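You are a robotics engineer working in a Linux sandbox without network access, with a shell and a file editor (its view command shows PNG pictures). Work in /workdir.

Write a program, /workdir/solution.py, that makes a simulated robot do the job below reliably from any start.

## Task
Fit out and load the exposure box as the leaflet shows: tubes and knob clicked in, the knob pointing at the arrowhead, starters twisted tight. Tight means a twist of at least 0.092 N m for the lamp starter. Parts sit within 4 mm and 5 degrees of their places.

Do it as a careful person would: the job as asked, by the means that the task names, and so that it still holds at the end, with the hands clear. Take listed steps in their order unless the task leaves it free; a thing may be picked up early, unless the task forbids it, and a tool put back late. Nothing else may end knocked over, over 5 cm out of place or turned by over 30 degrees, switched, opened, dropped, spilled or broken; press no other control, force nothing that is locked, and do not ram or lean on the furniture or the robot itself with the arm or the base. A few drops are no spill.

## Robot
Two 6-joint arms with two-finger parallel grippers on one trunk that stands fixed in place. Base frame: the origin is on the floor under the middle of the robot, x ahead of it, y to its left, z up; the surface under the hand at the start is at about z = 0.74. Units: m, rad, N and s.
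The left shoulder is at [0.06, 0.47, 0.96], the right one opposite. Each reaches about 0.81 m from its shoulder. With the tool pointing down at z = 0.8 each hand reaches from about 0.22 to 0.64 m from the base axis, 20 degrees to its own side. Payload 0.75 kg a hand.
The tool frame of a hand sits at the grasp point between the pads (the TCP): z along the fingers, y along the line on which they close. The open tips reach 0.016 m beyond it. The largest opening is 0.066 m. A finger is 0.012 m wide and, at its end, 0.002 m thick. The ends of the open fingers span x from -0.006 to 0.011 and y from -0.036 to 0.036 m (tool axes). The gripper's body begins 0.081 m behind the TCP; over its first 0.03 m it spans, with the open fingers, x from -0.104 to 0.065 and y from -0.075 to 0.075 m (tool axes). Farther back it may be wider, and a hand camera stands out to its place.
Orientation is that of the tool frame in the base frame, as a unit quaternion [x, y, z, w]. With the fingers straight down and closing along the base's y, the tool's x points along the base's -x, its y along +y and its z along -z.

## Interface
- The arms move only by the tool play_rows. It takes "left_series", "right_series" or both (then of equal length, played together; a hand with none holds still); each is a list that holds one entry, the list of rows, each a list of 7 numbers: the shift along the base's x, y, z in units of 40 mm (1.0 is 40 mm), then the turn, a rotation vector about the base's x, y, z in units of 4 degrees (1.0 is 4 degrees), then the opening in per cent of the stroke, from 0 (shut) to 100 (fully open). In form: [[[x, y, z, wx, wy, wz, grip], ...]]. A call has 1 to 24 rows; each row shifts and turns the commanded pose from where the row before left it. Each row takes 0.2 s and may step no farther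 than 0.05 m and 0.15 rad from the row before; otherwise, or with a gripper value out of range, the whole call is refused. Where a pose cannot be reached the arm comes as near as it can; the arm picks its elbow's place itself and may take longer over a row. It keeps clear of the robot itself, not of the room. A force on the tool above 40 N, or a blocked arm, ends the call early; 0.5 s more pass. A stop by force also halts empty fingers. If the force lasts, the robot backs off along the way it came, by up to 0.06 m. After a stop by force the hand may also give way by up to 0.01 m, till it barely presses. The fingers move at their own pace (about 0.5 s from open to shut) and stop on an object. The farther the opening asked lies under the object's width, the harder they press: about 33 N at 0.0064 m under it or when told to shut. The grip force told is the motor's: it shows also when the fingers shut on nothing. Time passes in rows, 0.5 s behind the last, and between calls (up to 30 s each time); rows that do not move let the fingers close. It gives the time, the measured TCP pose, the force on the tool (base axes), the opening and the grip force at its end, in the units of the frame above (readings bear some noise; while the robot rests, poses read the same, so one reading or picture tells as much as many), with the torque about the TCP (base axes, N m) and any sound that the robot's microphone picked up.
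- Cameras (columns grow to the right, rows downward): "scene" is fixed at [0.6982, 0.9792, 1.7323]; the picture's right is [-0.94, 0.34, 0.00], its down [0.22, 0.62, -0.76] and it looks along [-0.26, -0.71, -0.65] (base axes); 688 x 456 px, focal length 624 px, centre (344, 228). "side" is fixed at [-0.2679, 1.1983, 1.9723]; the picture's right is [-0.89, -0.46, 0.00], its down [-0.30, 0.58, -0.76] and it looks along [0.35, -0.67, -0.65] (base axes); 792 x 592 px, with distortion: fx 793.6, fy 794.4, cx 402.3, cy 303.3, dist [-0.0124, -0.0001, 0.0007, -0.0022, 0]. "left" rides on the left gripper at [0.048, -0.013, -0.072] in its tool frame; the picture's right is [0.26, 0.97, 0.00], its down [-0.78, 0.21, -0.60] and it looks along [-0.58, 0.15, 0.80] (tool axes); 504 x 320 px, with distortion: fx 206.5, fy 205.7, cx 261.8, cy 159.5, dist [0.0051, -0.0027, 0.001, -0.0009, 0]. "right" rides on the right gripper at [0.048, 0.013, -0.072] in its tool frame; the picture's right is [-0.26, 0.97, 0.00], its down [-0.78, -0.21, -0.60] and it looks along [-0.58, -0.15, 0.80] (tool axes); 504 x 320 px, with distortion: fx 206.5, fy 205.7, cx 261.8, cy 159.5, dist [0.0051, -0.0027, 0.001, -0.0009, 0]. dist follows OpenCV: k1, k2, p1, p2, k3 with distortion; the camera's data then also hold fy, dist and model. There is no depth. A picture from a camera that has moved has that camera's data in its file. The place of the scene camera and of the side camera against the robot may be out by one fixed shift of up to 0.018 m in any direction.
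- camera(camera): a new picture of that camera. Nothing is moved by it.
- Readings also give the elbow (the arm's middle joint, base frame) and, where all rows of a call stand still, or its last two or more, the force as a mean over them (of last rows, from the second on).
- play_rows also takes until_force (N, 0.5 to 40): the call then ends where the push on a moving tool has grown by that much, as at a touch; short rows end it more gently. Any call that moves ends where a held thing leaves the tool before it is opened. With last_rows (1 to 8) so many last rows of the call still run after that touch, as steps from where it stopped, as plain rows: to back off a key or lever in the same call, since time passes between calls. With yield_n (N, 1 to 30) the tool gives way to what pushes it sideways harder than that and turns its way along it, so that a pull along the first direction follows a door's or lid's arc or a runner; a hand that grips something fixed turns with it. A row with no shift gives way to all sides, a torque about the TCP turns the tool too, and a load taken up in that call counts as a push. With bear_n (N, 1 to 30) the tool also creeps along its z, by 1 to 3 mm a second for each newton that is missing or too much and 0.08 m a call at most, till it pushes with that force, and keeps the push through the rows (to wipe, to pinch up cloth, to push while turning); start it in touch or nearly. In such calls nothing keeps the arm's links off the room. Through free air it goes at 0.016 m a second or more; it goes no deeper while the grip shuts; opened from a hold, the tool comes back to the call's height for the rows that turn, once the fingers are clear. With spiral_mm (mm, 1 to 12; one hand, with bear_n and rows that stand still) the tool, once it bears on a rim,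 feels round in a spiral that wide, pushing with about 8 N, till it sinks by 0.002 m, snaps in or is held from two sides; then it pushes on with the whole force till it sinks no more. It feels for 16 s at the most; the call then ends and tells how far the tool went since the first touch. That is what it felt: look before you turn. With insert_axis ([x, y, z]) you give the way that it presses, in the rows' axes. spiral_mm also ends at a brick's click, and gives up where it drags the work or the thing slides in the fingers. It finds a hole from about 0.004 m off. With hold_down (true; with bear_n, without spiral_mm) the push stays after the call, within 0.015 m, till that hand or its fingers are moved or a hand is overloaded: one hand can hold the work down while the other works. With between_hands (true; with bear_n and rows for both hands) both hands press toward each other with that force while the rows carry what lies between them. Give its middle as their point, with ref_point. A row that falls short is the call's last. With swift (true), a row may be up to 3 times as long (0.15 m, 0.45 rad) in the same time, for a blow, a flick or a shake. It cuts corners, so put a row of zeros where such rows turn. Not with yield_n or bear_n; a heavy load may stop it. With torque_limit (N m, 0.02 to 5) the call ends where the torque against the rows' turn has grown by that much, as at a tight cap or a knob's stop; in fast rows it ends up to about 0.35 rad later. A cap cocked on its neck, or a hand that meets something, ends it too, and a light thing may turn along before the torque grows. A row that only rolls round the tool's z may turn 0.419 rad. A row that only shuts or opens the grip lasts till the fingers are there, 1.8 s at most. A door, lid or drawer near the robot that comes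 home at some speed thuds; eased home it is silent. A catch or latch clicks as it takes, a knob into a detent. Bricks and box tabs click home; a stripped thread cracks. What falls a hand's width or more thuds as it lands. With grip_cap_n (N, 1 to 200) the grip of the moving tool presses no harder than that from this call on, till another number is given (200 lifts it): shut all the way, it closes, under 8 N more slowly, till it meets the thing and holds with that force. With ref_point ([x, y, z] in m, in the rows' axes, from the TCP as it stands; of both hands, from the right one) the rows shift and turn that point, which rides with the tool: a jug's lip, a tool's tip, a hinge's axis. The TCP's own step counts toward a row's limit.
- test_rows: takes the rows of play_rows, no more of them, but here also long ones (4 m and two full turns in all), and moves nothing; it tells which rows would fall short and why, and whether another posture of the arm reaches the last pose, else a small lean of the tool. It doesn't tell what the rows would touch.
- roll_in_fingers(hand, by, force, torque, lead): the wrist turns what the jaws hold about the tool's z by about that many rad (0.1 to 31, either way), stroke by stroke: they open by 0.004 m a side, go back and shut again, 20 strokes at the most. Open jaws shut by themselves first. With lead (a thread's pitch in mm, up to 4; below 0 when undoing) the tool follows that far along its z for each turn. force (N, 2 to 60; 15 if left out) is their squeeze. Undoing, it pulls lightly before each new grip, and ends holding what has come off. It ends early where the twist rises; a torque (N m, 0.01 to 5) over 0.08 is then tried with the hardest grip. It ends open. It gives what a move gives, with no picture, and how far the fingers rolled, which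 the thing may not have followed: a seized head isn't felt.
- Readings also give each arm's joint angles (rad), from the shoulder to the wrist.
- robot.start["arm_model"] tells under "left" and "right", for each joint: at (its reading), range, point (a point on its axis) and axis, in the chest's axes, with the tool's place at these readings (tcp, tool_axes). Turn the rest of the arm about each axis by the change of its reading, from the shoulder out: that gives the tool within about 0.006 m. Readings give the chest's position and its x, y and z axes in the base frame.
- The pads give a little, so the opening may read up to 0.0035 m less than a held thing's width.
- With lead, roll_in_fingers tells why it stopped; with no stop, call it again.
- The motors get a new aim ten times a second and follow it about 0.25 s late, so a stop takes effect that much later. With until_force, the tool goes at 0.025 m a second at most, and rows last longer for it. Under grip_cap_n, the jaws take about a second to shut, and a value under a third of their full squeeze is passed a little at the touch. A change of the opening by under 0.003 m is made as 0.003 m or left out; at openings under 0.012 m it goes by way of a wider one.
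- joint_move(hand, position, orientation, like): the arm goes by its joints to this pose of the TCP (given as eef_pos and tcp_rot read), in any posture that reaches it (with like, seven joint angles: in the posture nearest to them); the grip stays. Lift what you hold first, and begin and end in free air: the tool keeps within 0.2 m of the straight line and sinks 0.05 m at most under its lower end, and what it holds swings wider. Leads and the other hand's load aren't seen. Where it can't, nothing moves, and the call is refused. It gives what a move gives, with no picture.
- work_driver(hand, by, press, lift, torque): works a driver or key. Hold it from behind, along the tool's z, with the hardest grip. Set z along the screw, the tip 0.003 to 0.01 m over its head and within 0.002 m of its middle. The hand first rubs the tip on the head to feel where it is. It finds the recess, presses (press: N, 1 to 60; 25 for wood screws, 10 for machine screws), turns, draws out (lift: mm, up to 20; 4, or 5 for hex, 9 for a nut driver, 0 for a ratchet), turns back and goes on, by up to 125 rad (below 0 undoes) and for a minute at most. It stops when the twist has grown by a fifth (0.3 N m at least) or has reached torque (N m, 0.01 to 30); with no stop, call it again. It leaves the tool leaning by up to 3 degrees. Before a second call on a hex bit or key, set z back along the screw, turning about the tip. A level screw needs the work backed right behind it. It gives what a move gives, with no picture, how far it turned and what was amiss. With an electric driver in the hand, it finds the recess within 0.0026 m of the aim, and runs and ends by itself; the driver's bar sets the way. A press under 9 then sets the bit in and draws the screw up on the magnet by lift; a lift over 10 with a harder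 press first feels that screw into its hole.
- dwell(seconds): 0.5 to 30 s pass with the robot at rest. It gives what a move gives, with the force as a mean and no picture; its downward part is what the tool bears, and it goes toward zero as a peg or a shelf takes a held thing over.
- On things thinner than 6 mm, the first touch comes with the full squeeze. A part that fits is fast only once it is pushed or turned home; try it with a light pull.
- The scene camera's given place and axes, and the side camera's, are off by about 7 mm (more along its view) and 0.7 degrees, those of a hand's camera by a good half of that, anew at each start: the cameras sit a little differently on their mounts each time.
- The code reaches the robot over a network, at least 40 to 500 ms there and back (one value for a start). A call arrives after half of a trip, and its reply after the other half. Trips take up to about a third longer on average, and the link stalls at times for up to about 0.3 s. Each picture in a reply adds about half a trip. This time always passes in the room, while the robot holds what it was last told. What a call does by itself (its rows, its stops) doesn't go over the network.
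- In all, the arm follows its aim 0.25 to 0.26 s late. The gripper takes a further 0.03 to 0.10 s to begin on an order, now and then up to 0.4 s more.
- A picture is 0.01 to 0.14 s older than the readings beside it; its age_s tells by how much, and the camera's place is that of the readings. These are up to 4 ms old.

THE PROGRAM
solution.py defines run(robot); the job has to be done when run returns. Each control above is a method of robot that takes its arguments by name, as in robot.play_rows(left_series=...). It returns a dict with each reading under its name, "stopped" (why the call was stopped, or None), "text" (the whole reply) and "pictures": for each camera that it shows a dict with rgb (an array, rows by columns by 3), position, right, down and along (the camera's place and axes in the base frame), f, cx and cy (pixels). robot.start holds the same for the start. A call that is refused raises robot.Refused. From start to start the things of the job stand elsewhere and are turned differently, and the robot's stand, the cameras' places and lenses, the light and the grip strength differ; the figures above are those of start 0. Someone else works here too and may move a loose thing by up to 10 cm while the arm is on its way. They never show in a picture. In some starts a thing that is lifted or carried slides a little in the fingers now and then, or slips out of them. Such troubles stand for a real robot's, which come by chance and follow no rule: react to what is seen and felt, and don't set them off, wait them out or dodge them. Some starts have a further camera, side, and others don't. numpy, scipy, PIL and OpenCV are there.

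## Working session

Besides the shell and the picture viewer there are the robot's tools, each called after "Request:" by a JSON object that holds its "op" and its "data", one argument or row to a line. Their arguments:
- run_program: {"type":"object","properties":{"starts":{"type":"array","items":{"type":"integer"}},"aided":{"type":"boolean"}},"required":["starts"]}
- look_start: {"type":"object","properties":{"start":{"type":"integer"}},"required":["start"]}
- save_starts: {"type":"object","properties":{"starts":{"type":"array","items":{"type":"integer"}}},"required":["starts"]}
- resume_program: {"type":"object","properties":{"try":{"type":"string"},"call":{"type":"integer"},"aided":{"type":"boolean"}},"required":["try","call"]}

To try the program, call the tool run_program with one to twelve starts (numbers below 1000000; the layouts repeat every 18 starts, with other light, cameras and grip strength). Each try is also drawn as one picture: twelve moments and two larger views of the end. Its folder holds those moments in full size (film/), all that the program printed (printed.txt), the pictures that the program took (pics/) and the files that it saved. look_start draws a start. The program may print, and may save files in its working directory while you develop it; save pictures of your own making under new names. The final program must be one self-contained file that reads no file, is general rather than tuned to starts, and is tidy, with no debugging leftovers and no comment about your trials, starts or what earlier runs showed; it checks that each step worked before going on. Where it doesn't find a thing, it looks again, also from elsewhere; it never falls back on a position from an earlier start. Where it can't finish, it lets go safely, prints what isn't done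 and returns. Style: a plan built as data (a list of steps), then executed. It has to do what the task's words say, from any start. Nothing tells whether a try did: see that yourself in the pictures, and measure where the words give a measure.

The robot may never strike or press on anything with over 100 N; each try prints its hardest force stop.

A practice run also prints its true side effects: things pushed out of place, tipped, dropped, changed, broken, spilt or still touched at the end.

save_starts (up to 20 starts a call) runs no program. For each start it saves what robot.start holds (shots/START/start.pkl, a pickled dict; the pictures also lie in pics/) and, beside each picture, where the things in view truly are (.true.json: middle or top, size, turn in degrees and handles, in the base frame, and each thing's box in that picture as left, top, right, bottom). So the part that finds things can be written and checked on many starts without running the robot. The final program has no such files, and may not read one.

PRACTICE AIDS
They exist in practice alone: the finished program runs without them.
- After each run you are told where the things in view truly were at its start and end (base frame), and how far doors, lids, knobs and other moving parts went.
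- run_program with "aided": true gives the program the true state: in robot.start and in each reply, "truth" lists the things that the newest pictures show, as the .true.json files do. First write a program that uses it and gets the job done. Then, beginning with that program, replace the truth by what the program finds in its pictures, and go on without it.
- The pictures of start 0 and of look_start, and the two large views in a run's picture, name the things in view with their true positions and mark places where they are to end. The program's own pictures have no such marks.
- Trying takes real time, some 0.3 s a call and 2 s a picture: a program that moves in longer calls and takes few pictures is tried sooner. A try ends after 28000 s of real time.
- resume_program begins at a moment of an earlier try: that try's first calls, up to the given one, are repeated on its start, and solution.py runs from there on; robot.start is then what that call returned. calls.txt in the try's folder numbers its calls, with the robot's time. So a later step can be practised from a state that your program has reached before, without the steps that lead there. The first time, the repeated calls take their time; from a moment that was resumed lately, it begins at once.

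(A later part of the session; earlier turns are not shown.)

```bash
cd /workdir && cat src/10_geometry.py src/20_shapes.py
```

```text
"""Fits out and loads the exposure box.

Lengths are in mm and angles in rad. Poses are 4x4 matrices in the room frame, which has the axes of the
robot's base and its origin at the height of the table top.
"""
from dataclasses import dataclass, field
from functools import cached_property
from itertools import product

import cv2
import numpy as np
from scipy.optimize import least_squares
from scipy.spatial.transform import Rotation

# ---------------------------------------------------------------------------------------------------------------
# Geometry and kinematics
# ---------------------------------------------------------------------------------------------------------------

DEG = np.pi / 180
X, Y, Z = range(3)
UP = np.array([0.0, 0.0, 1.0])
TABLE_HEIGHT = 740.0

UPPER_ARM, FOREARM, WRIST_TO_TCP, ELBOW_SET = 305.94, 300.0, 199.7, np.arctan2(60, 300)
JOINT_LOW = np.array([-2.9, -1.7, 0.40, -2.9, 0.2, -2.95])
JOINT_HIGH = np.array([2.9, 1.2, 2.95, 2.9, 2.1, 2.95])


def shift(x=0.0, y=0.0, z=0.0):
    """Translation; like turn, it gives a stack of poses for array arguments."""
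    offset = np.stack(np.broadcast_arrays(x, y, z), -1)
    pose = np.tile(np.eye(4), offset.shape[:-1] + (1, 1))
    pose[..., :3, 3] = offset
    return pose


def turn(axis, angle):
    angle = np.asarray(angle, float)
    i, j = (axis + 1) % 3, (axis + 2) % 3
    pose = np.tile(np.eye(4), angle.shape + (1, 1))
    pose[..., i, i] = pose[..., j, j] = np.cos(angle)
    pose[..., j, i], pose[..., i, j] = np.sin(angle), -np.sin(angle)
    return pose


def inverse(pose):
    return np.linalg.inv(pose)


def place(pose):
    return pose[..., :3, 3]


def transform(pose, points):
    return np.asarray(points, float) @ np.swapaxes(pose[..., :3, :3], -1, -2) + place(pose)[..., None, :]


def from_vector(vector):
    """Pose from a shift and a rotation vector."""
    pose = shift(*vector[:3])
    pose[:3, :3] = Rotation.from_rotvec(vector[3:]).as_matrix()
    return pose


def to_vector(pose):
    return np.concatenate([place(pose), Rotation.from_matrix(pose[..., :3, :3]).as_rotvec()], -1)


def difference(goal, pose):
    """Shift and rotation vector, in the room's axes, that take pose to goal."""
    vector = to_vector(goal @ inverse(pose))
    vector[..., :3] = place(goal) - place(pose)
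    return vector


def displaced(pose, vector):
    """The reverse of difference."""
    return shift(*place(pose)) @ from_vector(vector) @ shift(*-place(pose)) @ pose


def norm(vector):
    return np.linalg.norm(vector, axis=-1)


def unit(vector):
    return vector / np.maximum(norm(vector), 1e-9)[..., None]


def angle_between(a, b):
    return np.arccos(np.clip((unit(a) * unit(b)).sum(-1), -1, 1))


def circle(count):
    return np.arange(count) * 2 * np.pi / count


def combine(first, second):
    """Every product of a pose of the first stack with one of the second."""
    return (first.reshape(-1, 1, 4, 4) @ second.reshape(1, -1, 4, 4)).reshape(-1, 4, 4)


def forward(joints):
    """Pose of the tool in the shoulder's frame."""
    q = np.moveaxis(joints, -1, 0)
    return (turn(Z, q[0]) @ turn(Y, q[1] + ELBOW_SET) @ shift(z=UPPER_ARM) @ turn(Y, q[2] - ELBOW_SET)
            @ shift(z=FOREARM) @ turn(Z, q[3]) @ turn(Y, q[4]) @ turn(Z, q[5]) @ shift(z=WRIST_TO_TCP))


def backward(pose):
    """Joints for a tool pose in the shoulder's frame; beyond reach they come out with the elbow straight."""
    wrist = place(pose) - WRIST_TO_TCP * pose[..., :3, Z]
    span = np.minimum(norm(wrist), UPPER_ARM + FOREARM)
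    yaw = np.arctan2(wrist[..., Y], wrist[..., X])
    pitch = np.arctan2(norm(wrist[..., :2]), wrist[..., Z])
    skew = UPPER_ARM ** 2 - FOREARM ** 2
    upper = pitch - np.arccos(np.clip((span ** 2 + skew) / (2 * UPPER_ARM * span), -1, 1)) - ELBOW_SET
    fore = pitch + np.arccos(np.clip((span ** 2 - skew) / (2 * FOREARM * span), -1, 1))
    rest = turn(Y, -fore) @ turn(Z, -yaw) @ pose
    return np.stack([yaw, upper, fore - upper, np.arctan2(rest[..., Y, Z], rest[..., X, Z]),
                     np.arccos(np.clip(rest[..., Z, Z], -1, 1)), np.arctan2(rest[..., Z, Y], -rest[..., Z, X])], -1)


def joint_margin(joints):
    return np.minimum(joints - JOINT_LOW, JOINT_HIGH - joints).min(-1)


def jacobian(joints):
    return difference(forward(joints + 1e-6 * np.eye(6)), forward(joints)).T / 1e-6


DOWN = turn(Y, np.pi)
# ---------------------------------------------------------------------------------------------------------------
# Models of the things
# ---------------------------------------------------------------------------------------------------------------


class Shape:
    """Coloured blocks (xs, ys, zs, colour) and rods along z (x, y, radius, zs, colour)."""

    def __init__(self, blocks=(), rods=(), step=3.0):
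        spans = np.sort(np.array([block[:3] for block in blocks], float).reshape(-1, 3, 2))
        self.low, self.high = spans[..., 0], spans[..., 1]
        self.rods = np.array([(x, y, r, *zs) for x, y, r, zs, _ in rods], float).reshape(-1, 5)
        self.colours = np.array([solid[-1] for solid in (*blocks, *rods)] + ['none'])
        self.step = step
        points, tangents = [], []
        for span, axis, i, j in product(spans, range(3), (0, 1), (0, 1)):
            run = self.spread(*span[axis])
            edge = np.tile(np.roll([0, span[(axis + 1) % 3, i], span[(axis + 2) % 3, j]], axis), (len(run), 1))
            edge[:, axis] = run
            points.append(edge)
            tangents.append(np.tile(np.eye(3)[axis], (len(run), 1)))
        for x, y, radius, bottom, top in self.rods:
            angles = circle(int(9 * radius / step) + 4)
            for z in (bottom, top) if top - bottom > 1 else (top,):
                points.append(np.c_[x + radius * np.cos(angles), y + radius * np.sin(angles), z + 0 * angles])
                tangents.append(np.c_[-np.sin(angles), np.cos(angles), 0 * angles])
        self.points, self.tangents = np.vstack(points), np.vstack(tangents)
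        self.corners = np.array(list(product(*zip(self.points.min(0), self.points.max(0)))))
        self.middle = self.corners.mean(0)
        self.radius = norm(self.points - self.middle).max()

    def spread(self, low, high):
        count = int((high - low) / self.step + 0.5)
        return low + (np.arange(count) + 0.5) * (high - low) / max(count, 1)

    def edges(self, eye):
        """Points and tangents along all edges, with the rods' outlines as seen from the eye."""
        points, tangents = [self.points], [self.tangents]
        for (x, y, radius, bottom, top), side in product(self.rods, (-1, 1)):
            away = eye[:2] - (x, y)
            angle = np.arctan2(away[Y], away[X]) + side * np.arccos(radius / max(radius, norm(away)))
            run = np.outer(self.spread(bottom, top), UP)
            points.append(run + (x + radius * np.cos(angle), y + radius * np.sin(angle), 0))
            tangents.append(0 * run + UP)
        return np.vstack(points), np.vstack(tangents)

    def cast(self, eye, rays):
        """Depth, colour and face of the first surface on each ray."""
        rays = np.where(np.abs(rays) < 1e-9, 1e-9, rays)
        a, b = (self.low - eye) / rays[:, None], (self.high - eye) / rays[:, None]
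        entries = np.minimum(a, b)
        enter, leave, faces = [entries.max(2)], [np.maximum(a, b).min(2)], [entries.argmax(2)]
        away, square = eye[:2] - self.rods[:, :2], (rays[:, :2] ** 2).sum(1)[:, None]
        closest = -(rays[:, :2] @ away.T) / square
        chord = np.sqrt(np.maximum(closest ** 2 - ((away ** 2).sum(1) - self.rods[:, 2] ** 2) / square, 0))
        a, b = (self.rods[:, 3] - eye[Z]) / rays[:, 2:], (self.rods[:, 4] - eye[Z]) / rays[:, 2:]
        enter = np.hstack(enter + [np.maximum(closest - chord, np.minimum(a, b))])
        leave = np.hstack(leave + [np.minimum(closest + chord, np.maximum(a, b))])
        faces = np.hstack(faces + [np.where(np.minimum(a, b) > closest - chord, Z, 3)])
        depths = np.where((enter < leave) & (enter > 0), enter, 1e6)
        rows, first = np.arange(len(rays)), depths.argmin(1)
        missed = depths[rows, first] == 1e6
        return depths[rows, first], self.colours[np.where(missed, -1, first)], np.where(missed, -1, faces[rows, first])

    def distance(self, points):
        """Signed distance of the points from the surface."""
        points = points[:, None]
        blocks = np.maximum(self.low - points, points - self.high)
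        rods = np.stack([norm(points[..., :2] - self.rods[:, :2]) - self.rods[:, 2],
                         np.maximum(self.rods[:, 3] - points[..., Z], points[..., Z] - self.rods[:, 4])], -1)
        return np.hstack([norm(np.maximum(out, 0)) + np.minimum(out.max(2), 0) for out in (blocks, rods)]).min(1)


def mirrored(xs, ys, zs, colour, axis, about=0.0):
    spans = [xs, ys, zs]
    spans[axis] = [2 * about - value for value in spans[axis]]
    return [(xs, ys, zs, colour), (*spans, colour)]


def frame_bars(half_x, half_y, bar, zs, colour):
    return (mirrored((half_x - bar, half_x), (-half_y, half_y), zs, colour, X)
            + mirrored((bar - half_x, half_x - bar), (half_y - bar, half_y), zs, colour, Y))


WELL_Y, LEDGE_Z, PANEL_Z = 49.0, 48.0, 36.7
CLIP_XS, SOCKET_XS, SOCKET_Y, SHAFT = (-40.0, 0.0, 40.0), (-35.0, 10.0, 55.0), -93.0, (-58.0, -134.0)
PIN_Y = 43.0


def box_shape():
    """The origin is under the middle of the box; the panel is at its -y end and the arrowhead points along x."""
    half = [((-68, 68), (143, 159), (0, LEDGE_Z), 'teal'), ((-84, 84), (154, 159), (LEDGE_Z, 54), 'teal')]
    half += mirrored((79, 84), (89, 154), (LEDGE_Z, 54), 'teal', X)
    for x in CLIP_XS:
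        half += [((x - 10.3, x + 10.3), (117.7, 126.4), (11, 33), 'white'),
                 ((x - 9, x + 9), (107, 117), (11, 14), 'white')]
        half += mirrored((x + 8.5, x + 10.3), (107, 117), (11, 24.6), 'white', X, x)
    blocks = [((-84, 84), (-159, -61), (0, PANEL_Z), 'teal'), ((-68, 68), (-45, 143), (0, 11), 'steel')]
    blocks += mirrored((68, 84), (-61, 159), (0, LEDGE_Z), 'teal', X)
    blocks += [block for solid in half for block in mirrored(*solid, Y, WELL_Y)]
    rods = [(*SHAFT, 3, (PANEL_Z, PANEL_Z + 12), 'steel')]
    for x in SOCKET_XS:
        rods += [(x, SOCKET_Y, 14.5, (PANEL_Z, PANEL_Z + 0.5), 'white'),
                 (x, SOCKET_Y, 10.8, (PANEL_Z, PANEL_Z + 0.51), 'teal')]
    return Shape(blocks, rods, step=4.0)


SHAPES = {
    'box': box_shape(),
    'leaflet': Shape([((-1, 0), (-210, 210), (0, 328), 'paper')], step=12.0),
    'stand': Shape([((-300, 150), (-750, 750), (0, 80), 'dark')],
                   [(60, y, 75, (80, 260), 'dark') for y in (-470, 470)], step=50.0),
    'tube': Shape(rods=[(0, 0, 8, (-68, -58), 'steel'), (0, 0, 8, (-58, 58), 'lilac'), (0, 0, 8, (58, 68), 'steel')],
                  step=2.0),
    'starter': Shape(rods=[(0, 0, 10.5, (-17.5, 6), 'plastic'), (0, 0, 10.5, (6, 12), 'green'),
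                           (0, 0, 10.5, (12, 17.5), 'plastic')], step=1.5),
    'knob': Shape([((0.5, 14), (-1.6, 1.6), (16, 16.8), 'plastic')],
                  [(0, 0, 15, (0, 15), 'black'), (0, 0, 14, (15, 16), 'black')], step=1.5),
    'glass': Shape(frame_bars(78, 104, 10, (0, 18), 'steel'), [(12, 0, 11, (3.2, 3.4), 'dark')]),
    'screen': Shape(frame_bars(63.5, 89.5, 18, (0, 28), 'wood') + [((-45.5, 45.5), (-71.5, 71.5), (0, 3), 'pink')]),
    'pad': Shape([((-43, 43), (-69, 69), (0, 11), 'dark'), ((-43, 43), (-69, 69), (11, 23), 'ply'),
                  ((-24.5, 24.5), (-7, 7), (23, 50), 'brown')],
                 [(0, y, 3.5, (23, 50), 'steel') for y in (-PIN_Y, PIN_Y)]),
    'weight': Shape(rods=[(0, 0, 22, (0, 20), 'red'), (0, 0, 4.5, (19.6, 20.01), 'hole')], step=2.0),
}


@dataclass(eq=False)
class Thing:
    kind: str
    pose: np.ndarray
    fitted: bool = False
    doubt: float = np.inf

    @property
    def shape(self):
        return SHAPES[self.kind]

    @property
    def middle(self):
        return transform(self.pose, [self.shape.middle])[0]


# Outline of the +y finger in the tool frame, with y counted from its pad.
FINGER_TIP = np.array([[8.3, 0.4, 17.2], [-1.5, 0.0, 15.4]])
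FINGER_WAIST = np.array([[15.6, 17.6, -20.0], [-14.3, 3.5, -20.0]])
FINGER_ROOT = np.array([[20.0, 27.0, -45.0], [20.0, 6.0, -50.0], [-26.0, 6.5, -55.0], [-26.0, 27.0, -55.0]])
KNUCKLE = np.array([[26 + 7.5 * np.cos(a), y, -55 + 7.5 * np.sin(a)] for a in circle(12) for y in (6, 24)]
                   + [[x, y, -64] for x in (-30, 28) for y in (6, 24)])


def on_finger(points, gap, side):
    return (points + (0, gap / 2, 0)) * (1, side, 1)


def hand_spheres(gap):
    """Centres and radii of spheres that stand for the hand, in the tool frame."""
    finger = np.array([(x, y, z) for z in (16, 10, 3, -5, -14, -24, -36, -50)
                       for x in np.linspace(0.36 * z - 7.5, 11.7 - 0.2 * z, 3) for y in (0, 9.2 - 0.43 * z)])
    fingers = [(*point, 0) for side in (-1, 1) for point in on_finger(finger, gap, side)]
    body = [(x, y, -96, 20) for x in np.linspace(-89, 50, 7) for y in np.linspace(-60, 60, 6)]
    rest = [(55, -13, -78, 27), (55, 13, -78, 27), (0, 0, -145, 50), (0, 0, -200, 50)]
    spheres = np.array(fingers + body + rest, float)
    return spheres[:, :3], spheres[:, 3]
```

```bash
cd /workdir && cat src/30_vision.py src/40_arm.py
```

```text
# ---------------------------------------------------------------------------------------------------------------
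# Vision
# ---------------------------------------------------------------------------------------------------------------

# Mean and spread of log(red / green), log(blue / green) and log(green).
HUES = {
    'teal': ((-0.37, 0.08, 4.35), (0.13, 0.07, 0.65)),
    'table': ((0.17, -0.22, 4.75), (0.055, 0.06, 0.5)),
    'white': ((0.01, -0.055, 5.25), (0.06, 0.055, 0.35)),
    'grey': ((-0.02, -0.06, 4.65), (0.08, 0.07, 0.3)),
    'dark': ((0.0, -0.05, 3.7), (0.1, 0.09, 0.4)),
    'wood': ((0.2, -0.43, 4.9), (0.07, 0.1, 0.6)),
    'brown': ((0.43, -0.42, 4.5), (0.09, 0.14, 0.6)),
    'red': ((1.0, -0.16, 4.2), (0.24, 0.09, 0.7)),
    'pink': ((0.66, 0.31, 4.5), (0.19, 0.11, 0.7)),
    'lilac': ((0.04, 0.19, 5.1), (0.06, 0.07, 0.6)),
    'green': ((-0.6, -0.38, 4.7), (0.27, 0.16, 0.7)),
}
BLENDS = {'steel': {'white': 1, 'grey': 1}, 'paper': {'steel': 1}, 'plastic': {'steel': 1},
          'black': {'dark': 1, 'grey': 1}, 'hole': {'red': 1, 'dark': 1, 'steel': 1}, 'ply': {'wood': 1, 'table': 0.5}}


def sample(image, pixels):
    grid = np.asarray(pixels, np.float32)
    if grid.ndim == 2:
        return sample(image, grid[:, None])[:, 0]
    return cv2.remap(image, grid[..., 0], grid[..., 1], cv2.INTER_LINEAR, borderMode=cv2.BORDER_CONSTANT)


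class View:
    """An undistorted picture, the pose of its camera and a mask of what the hand leaves free."""

    def __init__(self, picture, pose, cast=np.zeros(3)):
        self.pose, self.cast, self.joints = pose, cast, None
        self.focal = np.array([picture['f'], picture.get('fy', picture['f'])])
        self.centre = np.array([picture['cx'], picture['cy']])
        self.size = np.array(picture['rgb'].shape[1::-1])
        matrix = np.array([[self.focal[0], 0, self.centre[0]], [0, self.focal[1], self.centre[1]], [0, 0, 1]])
        maps = cv2.initUndistortRectifyMap(matrix, np.array(picture.get('dist', np.zeros(5)), float), None, matrix,
                                           tuple(self.size), cv2.CV_32FC1)
        self.rgb = cv2.remap(picture['rgb'].astype(np.float32), *maps, cv2.INTER_CUBIC, None, cv2.BORDER_REPLICATE)
        self.smooth = cv2.GaussianBlur(self.rgb, (0, 0), 0.6) / 210
        self.free = np.zeros(self.rgb.shape[:2], np.float32)
        self.free[2:-2, 2:-2] = 1
        self.blends = {}

    @cached_property
    def features(self):
        red, green, blue = cv2.split(np.log(np.maximum(cv2.GaussianBlur(self.rgb, (0, 0), 0.8), 0) + 4))
        return red - green, blue - green, green

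    def table_cast(self):
        """How far the table's hue is off in this picture."""
        offsets = np.stack(self.features, -1)[::4, ::4].reshape(-1, 3) - HUES['table'][0]
        table = (np.abs(offsets) < (0.12, 0.12, 0.6)).all(1)
        return np.median(offsets[table], 0) * (1, 1, 0) if table.mean() > 0.15 else None

    @cached_property
    def hues(self):
        features = [feature - float(offset) for feature, offset in zip(self.features, self.cast)]
        odds = {name: np.exp(-0.5 * sum(((f - m) / s) ** 2 for f, m, s in zip(features, *hue)))
                for name, hue in HUES.items()}
        total = sum(odds.values()) + 0.005
        return {name: value / total for name, value in odds.items()}

    def colour(self, name):
        """For each pixel, the chance that it has this colour."""
        if name in BLENDS and name not in self.blends:
            self.blends[name] = sum(share * self.colour(part) for part, share in BLENDS[name].items())
        return self.blends[name] if name in BLENDS else self.hues[name]

    def pixels(self, local):
        return local[..., :2] / np.maximum(local[..., 2:], 1.0) * self.focal + self.centre

    def project(self, points):
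        return self.pixels(transform(inverse(self.pose), points))

    def rays(self, pixels):
        return np.c_[(pixels - self.centre) / self.focal, np.ones(len(pixels))]

    def on_level(self, pixels, height):
        """Where the pixels' rays meet a level plane."""
        rays = self.rays(pixels) @ self.pose[:3, :3].T
        return place(self.pose) + rays * ((height - self.pose[Z, 3]) / np.minimum(rays[:, 2:], -1e-3))

    def cover(self, local, margin=3):
        """Masks the convex hull of points in the camera's frame."""
        hull = cv2.convexHull(np.clip(self.pixels(local), -4000, 4000).astype(np.int32))
        cv2.fillConvexPoly(self.free, hull, 0)
        cv2.polylines(self.free, [hull], True, 0, 2 * margin)

    def hidden(self, local, others):
        """Which of these points in the camera's frame lie behind one of the other things."""
        hidden = np.zeros(len(local), bool)
        for other in others:
            to_other = inverse(other.pose) @ self.pose
            middle, towards = transform(inverse(to_other), [other.shape.middle])[0], unit(local)
            near = np.flatnonzero(norm(np.cross(towards, middle)) < other.shape.radius)
            if len(near):
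                depths = other.shape.cast(place(to_other), towards[near] @ to_other[:3, :3].T)[0]
                hidden[near] |= depths < norm(local[near]) - 2
        return hidden


def visible_edges(view, shape, pose, others):
    """The shape's edge points that show in the picture, their normals there and the colours on both sides."""
    to_camera = inverse(view.pose) @ pose
    eye = place(inverse(to_camera))
    points, tangents = shape.edges(eye)
    local = transform(to_camera, points)
    keep = (local[:, Z] > 15) & (sample(view.free, view.pixels(local)) > 0.9)
    keep[keep] = ~view.hidden(local[keep], others)
    points, local, pixels = points[keep], local[keep], view.pixels(local[keep])
    normals = unit(view.pixels(local + 0.1 * tangents[keep] @ to_camera[:3, :3].T) - pixels) @ [[0, 1], [-1, 0]]
    (depth_a, colour_a, face_a), (depth_b, colour_b, face_b) = (
        shape.cast(eye, view.rays(pixels + side * normals) @ to_camera[:3, :3]) for side in (-0.15, 0.15))
    keep = ((np.abs(np.minimum(depth_a, depth_b) - local[:, Z]) < 2.5)
            & ((colour_a != colour_b) | (face_a != face_b) | (np.abs(depth_a - depth_b) > 3)))
    return points[keep], pixels[keep], normals[keep], colour_a[keep], colour_b[keep]


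def nearest_edges(view, pixels, normals, before, after, reach):
    """Seeks along each normal for a step between the two colours; gives its pixel and a weight."""
    steps = np.arange(-reach - 2, reach + 2.1, 0.5)
    lines = pixels[:, None] + steps[:, None] * normals[:, None]
    profile = sum(sample(view.smooth, lines + side * normals[:, None, ::-1] * (1, -1)) for side in (-1, 0, 1)) / 3
    slope, steps = norm(profile[:, 5:-3] - profile[:, 3:-5]), steps[4:-4]
    free = sample(view.free, lines)
    trust = free[:, :-8] * free[:, 8:]
    for name in {*before, *after} - {'none'}:
        chance = sample(view.colour(name), lines)
        ahead, behind = chance[:, :-8], chance[:, 8:]
        for own, other, here, there in (before, after, ahead, behind), (after, before, behind, ahead):
            trust[own == name] *= 0.1 + here[own == name]
            outline = (own == name) & (other == 'none')
            trust[outline] *= 1.1 - there[outline]
    peak = (slope >= np.roll(slope, 1, 1)) & (slope >= np.roll(slope, -1, 1))
    peak[:, [0, -1]] = False
    merit = peak * np.minimum(slope, 0.1) ** 0.7 * trust * np.exp(-(steps / reach) ** 2)
    rows, best = np.arange(len(pixels)), np.clip(merit.argmax(1), 1, len(steps) - 2)
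    left, top, right = (slope[rows, best + k] for k in (-1, 0, 1))
    offset = steps[best] + np.clip(0.25 * (left - right) / np.minimum(left - 2 * top + right, -1e-6), -0.5, 0.5)
    weight = np.minimum(top / 0.04, 1) * np.minimum(trust[rows, best], 1) * peak[rows, best]
    return pixels + offset[:, None] * normals, weight * ((before != after) | (reach < 5))


def edge_slopes(view, points, normals, frame):
    """How many pixels each edge point moves along its normal as its thing shifts and turns in the frame."""
    local, to_frame = transform(inverse(view.pose), points), inverse(frame)
    pull = normals * view.focal / local[:, 2:]
    pull = np.c_[pull, -(pull * local[:, :2]).sum(1) / local[:, Z]] @ (to_frame @ view.pose)[:3, :3].T
    return np.c_[pull, np.cross(transform(to_frame, points), pull)]


def adjust(view, points, goals, normals, weights, pose, prior, reach):
    """Moves a pose so that its points fall on the edges. The prior is (pose, frame, spread in that frame)."""
    expected, frame, spread = prior
    to_frame, stiffness = inverse(frame), np.diag(1 / np.asarray(spread, float) ** 2)
    for stage in range(5):
        placed = transform(pose, points)
        misses, slopes = ((goals - view.project(placed)) * normals).sum(1), edge_slopes(view, placed, normals, frame)
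        scale = max(0.6, reach / (3 + stage))
        weighted = slopes.T * weights / (1 + (misses / scale) ** 2) ** 2 / (2 * scale) ** 2
        drift = to_vector(to_frame @ pose @ inverse(expected) @ frame)
        step = np.linalg.solve(weighted @ slopes + stiffness, weighted @ misses - stiffness @ drift)
        pose = frame @ from_vector(step) @ to_frame @ pose
    return pose, np.abs(misses)


def fit(view, shape, pose, spread, frame=None, others=(), reaches=(8, 5, 3, 2.5)):
    """Fits the shape's edges to the picture; gives the pose and the share of its visible edges that were met."""
    prior = pose, shift(*transform(pose, [shape.middle])[0]) if frame is None else frame, spread
    for reach in reaches:
        points, pixels, normals, before, after = visible_edges(view, shape, pose, others)
        if len(points) < 15:
            return prior[0], 0.0
        goals, weights = nearest_edges(view, pixels, normals, before, after, reach)
        pose, misses = adjust(view, points, goals, normals, weights, pose, prior, reach)
    return pose, (weights * (misses < 1)).mean()


def agreement(view, shape, pose, offsets=np.zeros((1, 3)), others=(), grid=24):
    """How well the picture has the shape's colours (-1 to 1, 0 where unseen), for each offset of the pose.

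    Also gives the share of the shape that is in sight.
    """
    to_camera = inverse(view.pose) @ pose
    local = transform(to_camera, shape.points[::3])
    outline = np.clip(view.pixels(local), -0.5 * view.size, 1.5 * view.size)
    low, high = outline.min(0), outline.max(0)
    border = 0.12 * (high - low) + 2
    pixels = np.stack(np.meshgrid(*np.linspace(low - border, high + border, grid).T), -1).reshape(-1, 2)
    rays = view.rays(pixels)
    depths, colours, _ = shape.cast(place(inverse(to_camera)), rays @ to_camera[:3, :3])
    hit = colours != 'none'
    if hit.sum() < 8:
        return np.zeros(len(offsets)), 0.0
    fringe = cv2.dilate(hit.reshape(grid, grid).astype(np.uint8), np.ones((3, 3))).ravel() > hit
    points = rays * np.where(hit, depths, np.median(depths[hit]))[:, None]
    used = hit | fringe
    points, colours = points[used], colours[used]
    moved = view.pixels(points + (offsets @ view.pose[:3, :3])[:, None])
    seen = sample(view.free, moved) * ~view.hidden(points, others)
    names, counts = np.unique(colours[colours != 'none'], return_counts=True)
    outside, total = colours == 'none', 0
    stray = np.zeros(seen[:, outside].shape)
    for name, count in zip(names, counts):
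        chance = sample(view.colour(name), moved)
        total = total + ((2 * chance - 1) * seen)[:, colours == name].mean(1) * count ** 0.5
        stray = np.maximum(stray, chance[:, outside] * (count > 0.25 * counts.max()))
    around = ((1 - 2 * stray) * seen[:, outside]).sum(1) / max(outside.sum(), 1)
    return 0.7 * total / (counts ** 0.5).sum() + 0.3 * around, seen[len(offsets) // 2, ~outside].mean()


def best_match(view, shape, poses, reach, count=7, others=()):
    """Slides each pose over its level within the reach; gives the best agreement and its pose."""
    offsets = np.array([(x, y, 0) for x, y in product(np.linspace(-reach, reach, count), repeat=2)])
    scores = np.array([agreement(view, shape, pose, offsets, others)[0] for pose in poses])
    which, where = np.unravel_index(scores.argmax(), scores.shape)
    return scores.max(), shift(*offsets[where]) @ poses[which]


def blobs(view, colour, height, areas, mask=1):
    """Middles of the patches of a colour whose area on that level lies in a range."""
    patches = cv2.morphologyEx((view.colour(colour) * view.free * mask > 0.5).astype(np.uint8), cv2.MORPH_CLOSE,
                               np.ones((3, 3)))
    count, labels, stats, _ = cv2.connectedComponentsWithStats(patches)
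    found = []
    for label in np.flatnonzero(stats[1:, cv2.CC_STAT_AREA] >= 8) + 1:
        pixels = np.argwhere(labels == label)[:, ::-1].astype(float)
        points = view.on_level(pixels, height)
        depths = (points - place(view.pose)) @ view.pose[:3, Z]
        area = depths ** 3 / view.focal.prod() / abs(view.pose[Z, 3] - height)
        if areas[0] < area.sum() < areas[1] and depths.min() < 700:
            found.append(area @ points / area.sum())
    return found


def fit_fingers(view, gap, prior):
    """Fits the fingers' edges; gives the tool's pose in the frame that the view's pose is in."""
    lines = [(FINGER_TIP[0], FINGER_WAIST[0], np.linspace(0.06, 0.8, 14), -1),
             (FINGER_TIP[1], FINGER_WAIST[1], np.linspace(0.08, 0.95, 14), 1),
             (FINGER_TIP[0], FINGER_TIP[1], np.linspace(0.3, 0.7, 3), 1)]
    points, ahead = (np.vstack([on_finger(start + np.outer(run + lead * sense * side, end - start), gap, side)
                                for side in (-1, 1) for start, end, run, sense in lines]) for lead in (0, 0.01))
    pose, grey = prior[0], view.smooth.mean(2)
    for reach in (20, 12, 6, 3, 2):
        pixels = view.project(transform(pose, points))
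        normals = unit(view.project(transform(pose, ahead)) - pixels) @ [[0, 1], [-1, 0]]
        steps = np.arange(-reach - 1, reach + 1.1, 0.25)
        profile = np.log(sample(grey, pixels[:, None] + steps[:, None] * normals[:, None]) + 0.1)
        slope = (profile[:, 4:] - profile[:, :-4]) * (profile[:, :-4] < np.log(0.55))
        best = slope.argmax(1)
        weights = np.clip(slope.max(1) / 0.1, 0, 1) * (best > 0) * (best < slope.shape[1] - 1)
        goals = pixels + steps[2:-2][best, None] * normals
        pose, misses = adjust(view, points, goals, normals, 4 * weights, pose, prior, reach)
    return pose, (weights * (misses < 0.8)).mean()
# ---------------------------------------------------------------------------------------------------------------
# One arm with its hand and camera
# ---------------------------------------------------------------------------------------------------------------

FULL_GAP = 66.0
ENCODER_STEP = 0.00153
STIFFNESS = np.array([155, 280, 320, 40, 125, 15]) * 1000.0
FRICTION = np.array([2.5, 8, 4, 3, 4.5, 3]) / 1000
NO_PUSH = np.zeros(3)


class Setback(Exception):
    """A step went wrong in a way that another attempt may mend."""


class Arm:
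    """Moves the true tool frame, making up for the joints' zero errors and friction."""

    def __init__(self, robot, side):
        self.robot, self.side = robot, side
        self.outward = 1 if side == 'left' else -1
        self.mirror = np.array([-1, 1, 1, -1, 1, -1]) if side == 'left' else np.ones(6)
        shoulder = np.add(robot.start['chest position'], robot.start['arm_model'][side]['point'][1])
        self.told_base = self.base = shift(*(1000 * shoulder - TABLE_HEIGHT * UP))
        self.zero, self.sightings, self.snaps = np.zeros(6), [], 0
        self.held = self.grasp = self.origin = None
        self.read(robot.start)
        self.aim, self.opening = self.joints, self.gap
        picture = robot.start['pictures'][side]
        camera = shift(*(1000 * np.array(picture['position']) - TABLE_HEIGHT * UP))
        camera[:3, :3] = Rotation.from_matrix(np.c_[picture['right'], picture['down'], picture['along']]).as_matrix()
        self.told_mount = self.mount = inverse(self.pose()) @ camera
        self.mounts, self.casts = [], []

    def read(self, reply):
        self.joints = np.delete(reply[f'{self.side}_joint angles'], 2) * self.mirror
        self.gap = 1000 * reply[f'{self.side}_finger_gap']
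        self.force = np.array(reply[f'{self.side}_contact_force'])
        self.torque = np.array(reply[f'{self.side}_wrist_torque'])
        self.snaps += any('snap' in line for line in reply.get('text', '').split('\n') if line.startswith('heard'))
        return reply

    def pose(self, joints=None):
        return self.base @ forward((self.joints if joints is None else joints) + self.zero)

    def solve(self, pose):
        return backward(inverse(self.base) @ pose) - self.zero

    def command(self, aims, **options):
        """Plays rows through the given joint commands."""
        rows, last = [], self.aim
        for aim in aims:
            step = difference(forward(aim), forward(last))
            count = int(max(norm(step[:3]) / 44, norm(step[3:]) / 0.135)) + 1
            poses = forward(np.linspace(last, aim, count + 1))
            steps = difference(poses[1:], poses[:-1]) / np.repeat([40, 4 * DEG], 3)
            rows += [[*step.tolist(), 100 * min(self.opening / FULL_GAP, 1)] for step in steps]
            last = aim
        self.aim = last
        for first in range(0, len(rows), 24):
            reply = self.read(self.robot.play_rows(**{f'{self.side}_series': [rows[first:first + 24]]}, **options))
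            if reply['stopped'] or 'out of reach' in reply['text']:
                self.aim = self.joints
                break
        return reply

    def leads(self, joints, ways, push):
        """How far the commands must lead joints that move these ways (1, 0, -1) while the tool pushes."""
        slopes = jacobian(joints + self.zero)
        sag = 17 * (slopes[Z] - 130 * np.cross(slopes[3:].T, self.pose(joints)[:3, Z])[:, Z]) / STIFFNESS
        load = push @ slopes[:3] / STIFFNESS
        ways = np.where(np.abs(load) > FRICTION, np.sign(load), ways)
        return sag + load + ways * (FRICTION + 0.37 * np.abs(sag + load))

    def drive(self, path, push=NO_PUSH, touching=False, **options):
        """Leads the joints along a path, a row for each entry. In free air it learns where the command stands."""
        last, ways, aims = self.joints, np.zeros(6), []
        for share, joints in zip(np.arange(1, len(path) + 1) / len(path), path):
            moving = np.abs(joints - last) > 0.65 * ENCODER_STEP
            ways, last = np.where(moving, np.sign(joints - last), ways), np.where(moving, joints, last)
            aims.append(last + self.leads(last, ways, share * push))
        reply = self.command(aims + aims[-1:], **options)
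        if not (touching or push.any() or reply['stopped']):
            self.aim = self.aim + 0.7 * np.clip(self.joints - last, -0.03, 0.03)
        return reply

    def glide(self, pose, pace=12.0, **options):
        """Moves the tool in a straight line, by pace mm a row."""
        start = self.pose()
        change = difference(pose, start)
        count = int(max(norm(change[:3]) / pace, norm(change[3:]) / 0.1)) + 1
        poses = np.array([displaced(start, change * share) for share in np.arange(1, count + 1) / count])
        return self.drive(self.solve(poses), **options)

    def nudge(self, step, point, free, **options):
        """Shifts a point of the tool's frame by a short step, with the given joints alone."""
        slopes = jacobian(self.joints + self.zero)
        slopes[:3] += np.cross(slopes[3:].T, self.pose()[:3, :3] @ point).T
        weights = np.array([1, 1, 1, 25, 25, 100])
        change = np.zeros(6)
        change[free] = np.linalg.lstsq((weights[:, None] * slopes)[:, free], weights * step, rcond=0.02)[0]
        return self.drive([self.joints + change], **options)

    def settle(self, pose, point=np.zeros(3), tolerance=0.7):
        """Brings a point of the tool's frame right above or below its place in the pose; gives what is left."""
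        for attempt in range(7):
            error = difference(pose @ shift(*point), self.pose() @ shift(*point))
            if norm(error[:3]) > 3.5 or norm(error[3:]) > 0.03:
                self.glide(pose)
            elif norm(error[[0, 1, 5]] * (1, 1, 70)) > tolerance:
                self.nudge(error, point, [3, 4, 5])
            else:
                break
        return norm(difference(pose @ shift(*point), self.pose() @ shift(*point))[:2])

    def grip(self, opening, **options):
        self.opening = opening
        return self.command([self.aim], **options)

    def view(self):
        picture = self.robot.camera(camera=self.side)['pictures'][self.side]
        view = View(picture, self.pose() @ self.mount)
        view.joints = self.joints
        if len(self.casts) < 9 and (cast := view.table_cast()) is not None:
            self.casts.append(cast)
        if self.casts:
            view.cast = np.median(self.casts, 0)
        if len(self.mounts) < 7 and self.gap > 35 and not self.held:
            self.measure_mount(view)
        to_camera = inverse(self.mount)
        for side, part in product((-1, 1), (np.vstack([FINGER_TIP, FINGER_WAIST, FINGER_ROOT]), KNUCKLE)):
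            view.cover(transform(to_camera, on_finger(part, self.gap, side)))
        return view

    def measure_mount(self, view):
        """Finds how the camera sits on the hand from where the fingers show."""
        view.pose = self.told_mount
        tool, share = fit_fingers(view, self.gap, (np.eye(4), self.told_mount, (4, 4, 4, 0.01, 0.01, 0.01)))
        if share > 0.7:
            self.mounts.append(difference(inverse(tool) @ self.told_mount, self.told_mount))
            self.mount = displaced(self.told_mount, np.median(self.mounts, 0))
        view.pose = self.pose() @ self.mount
```

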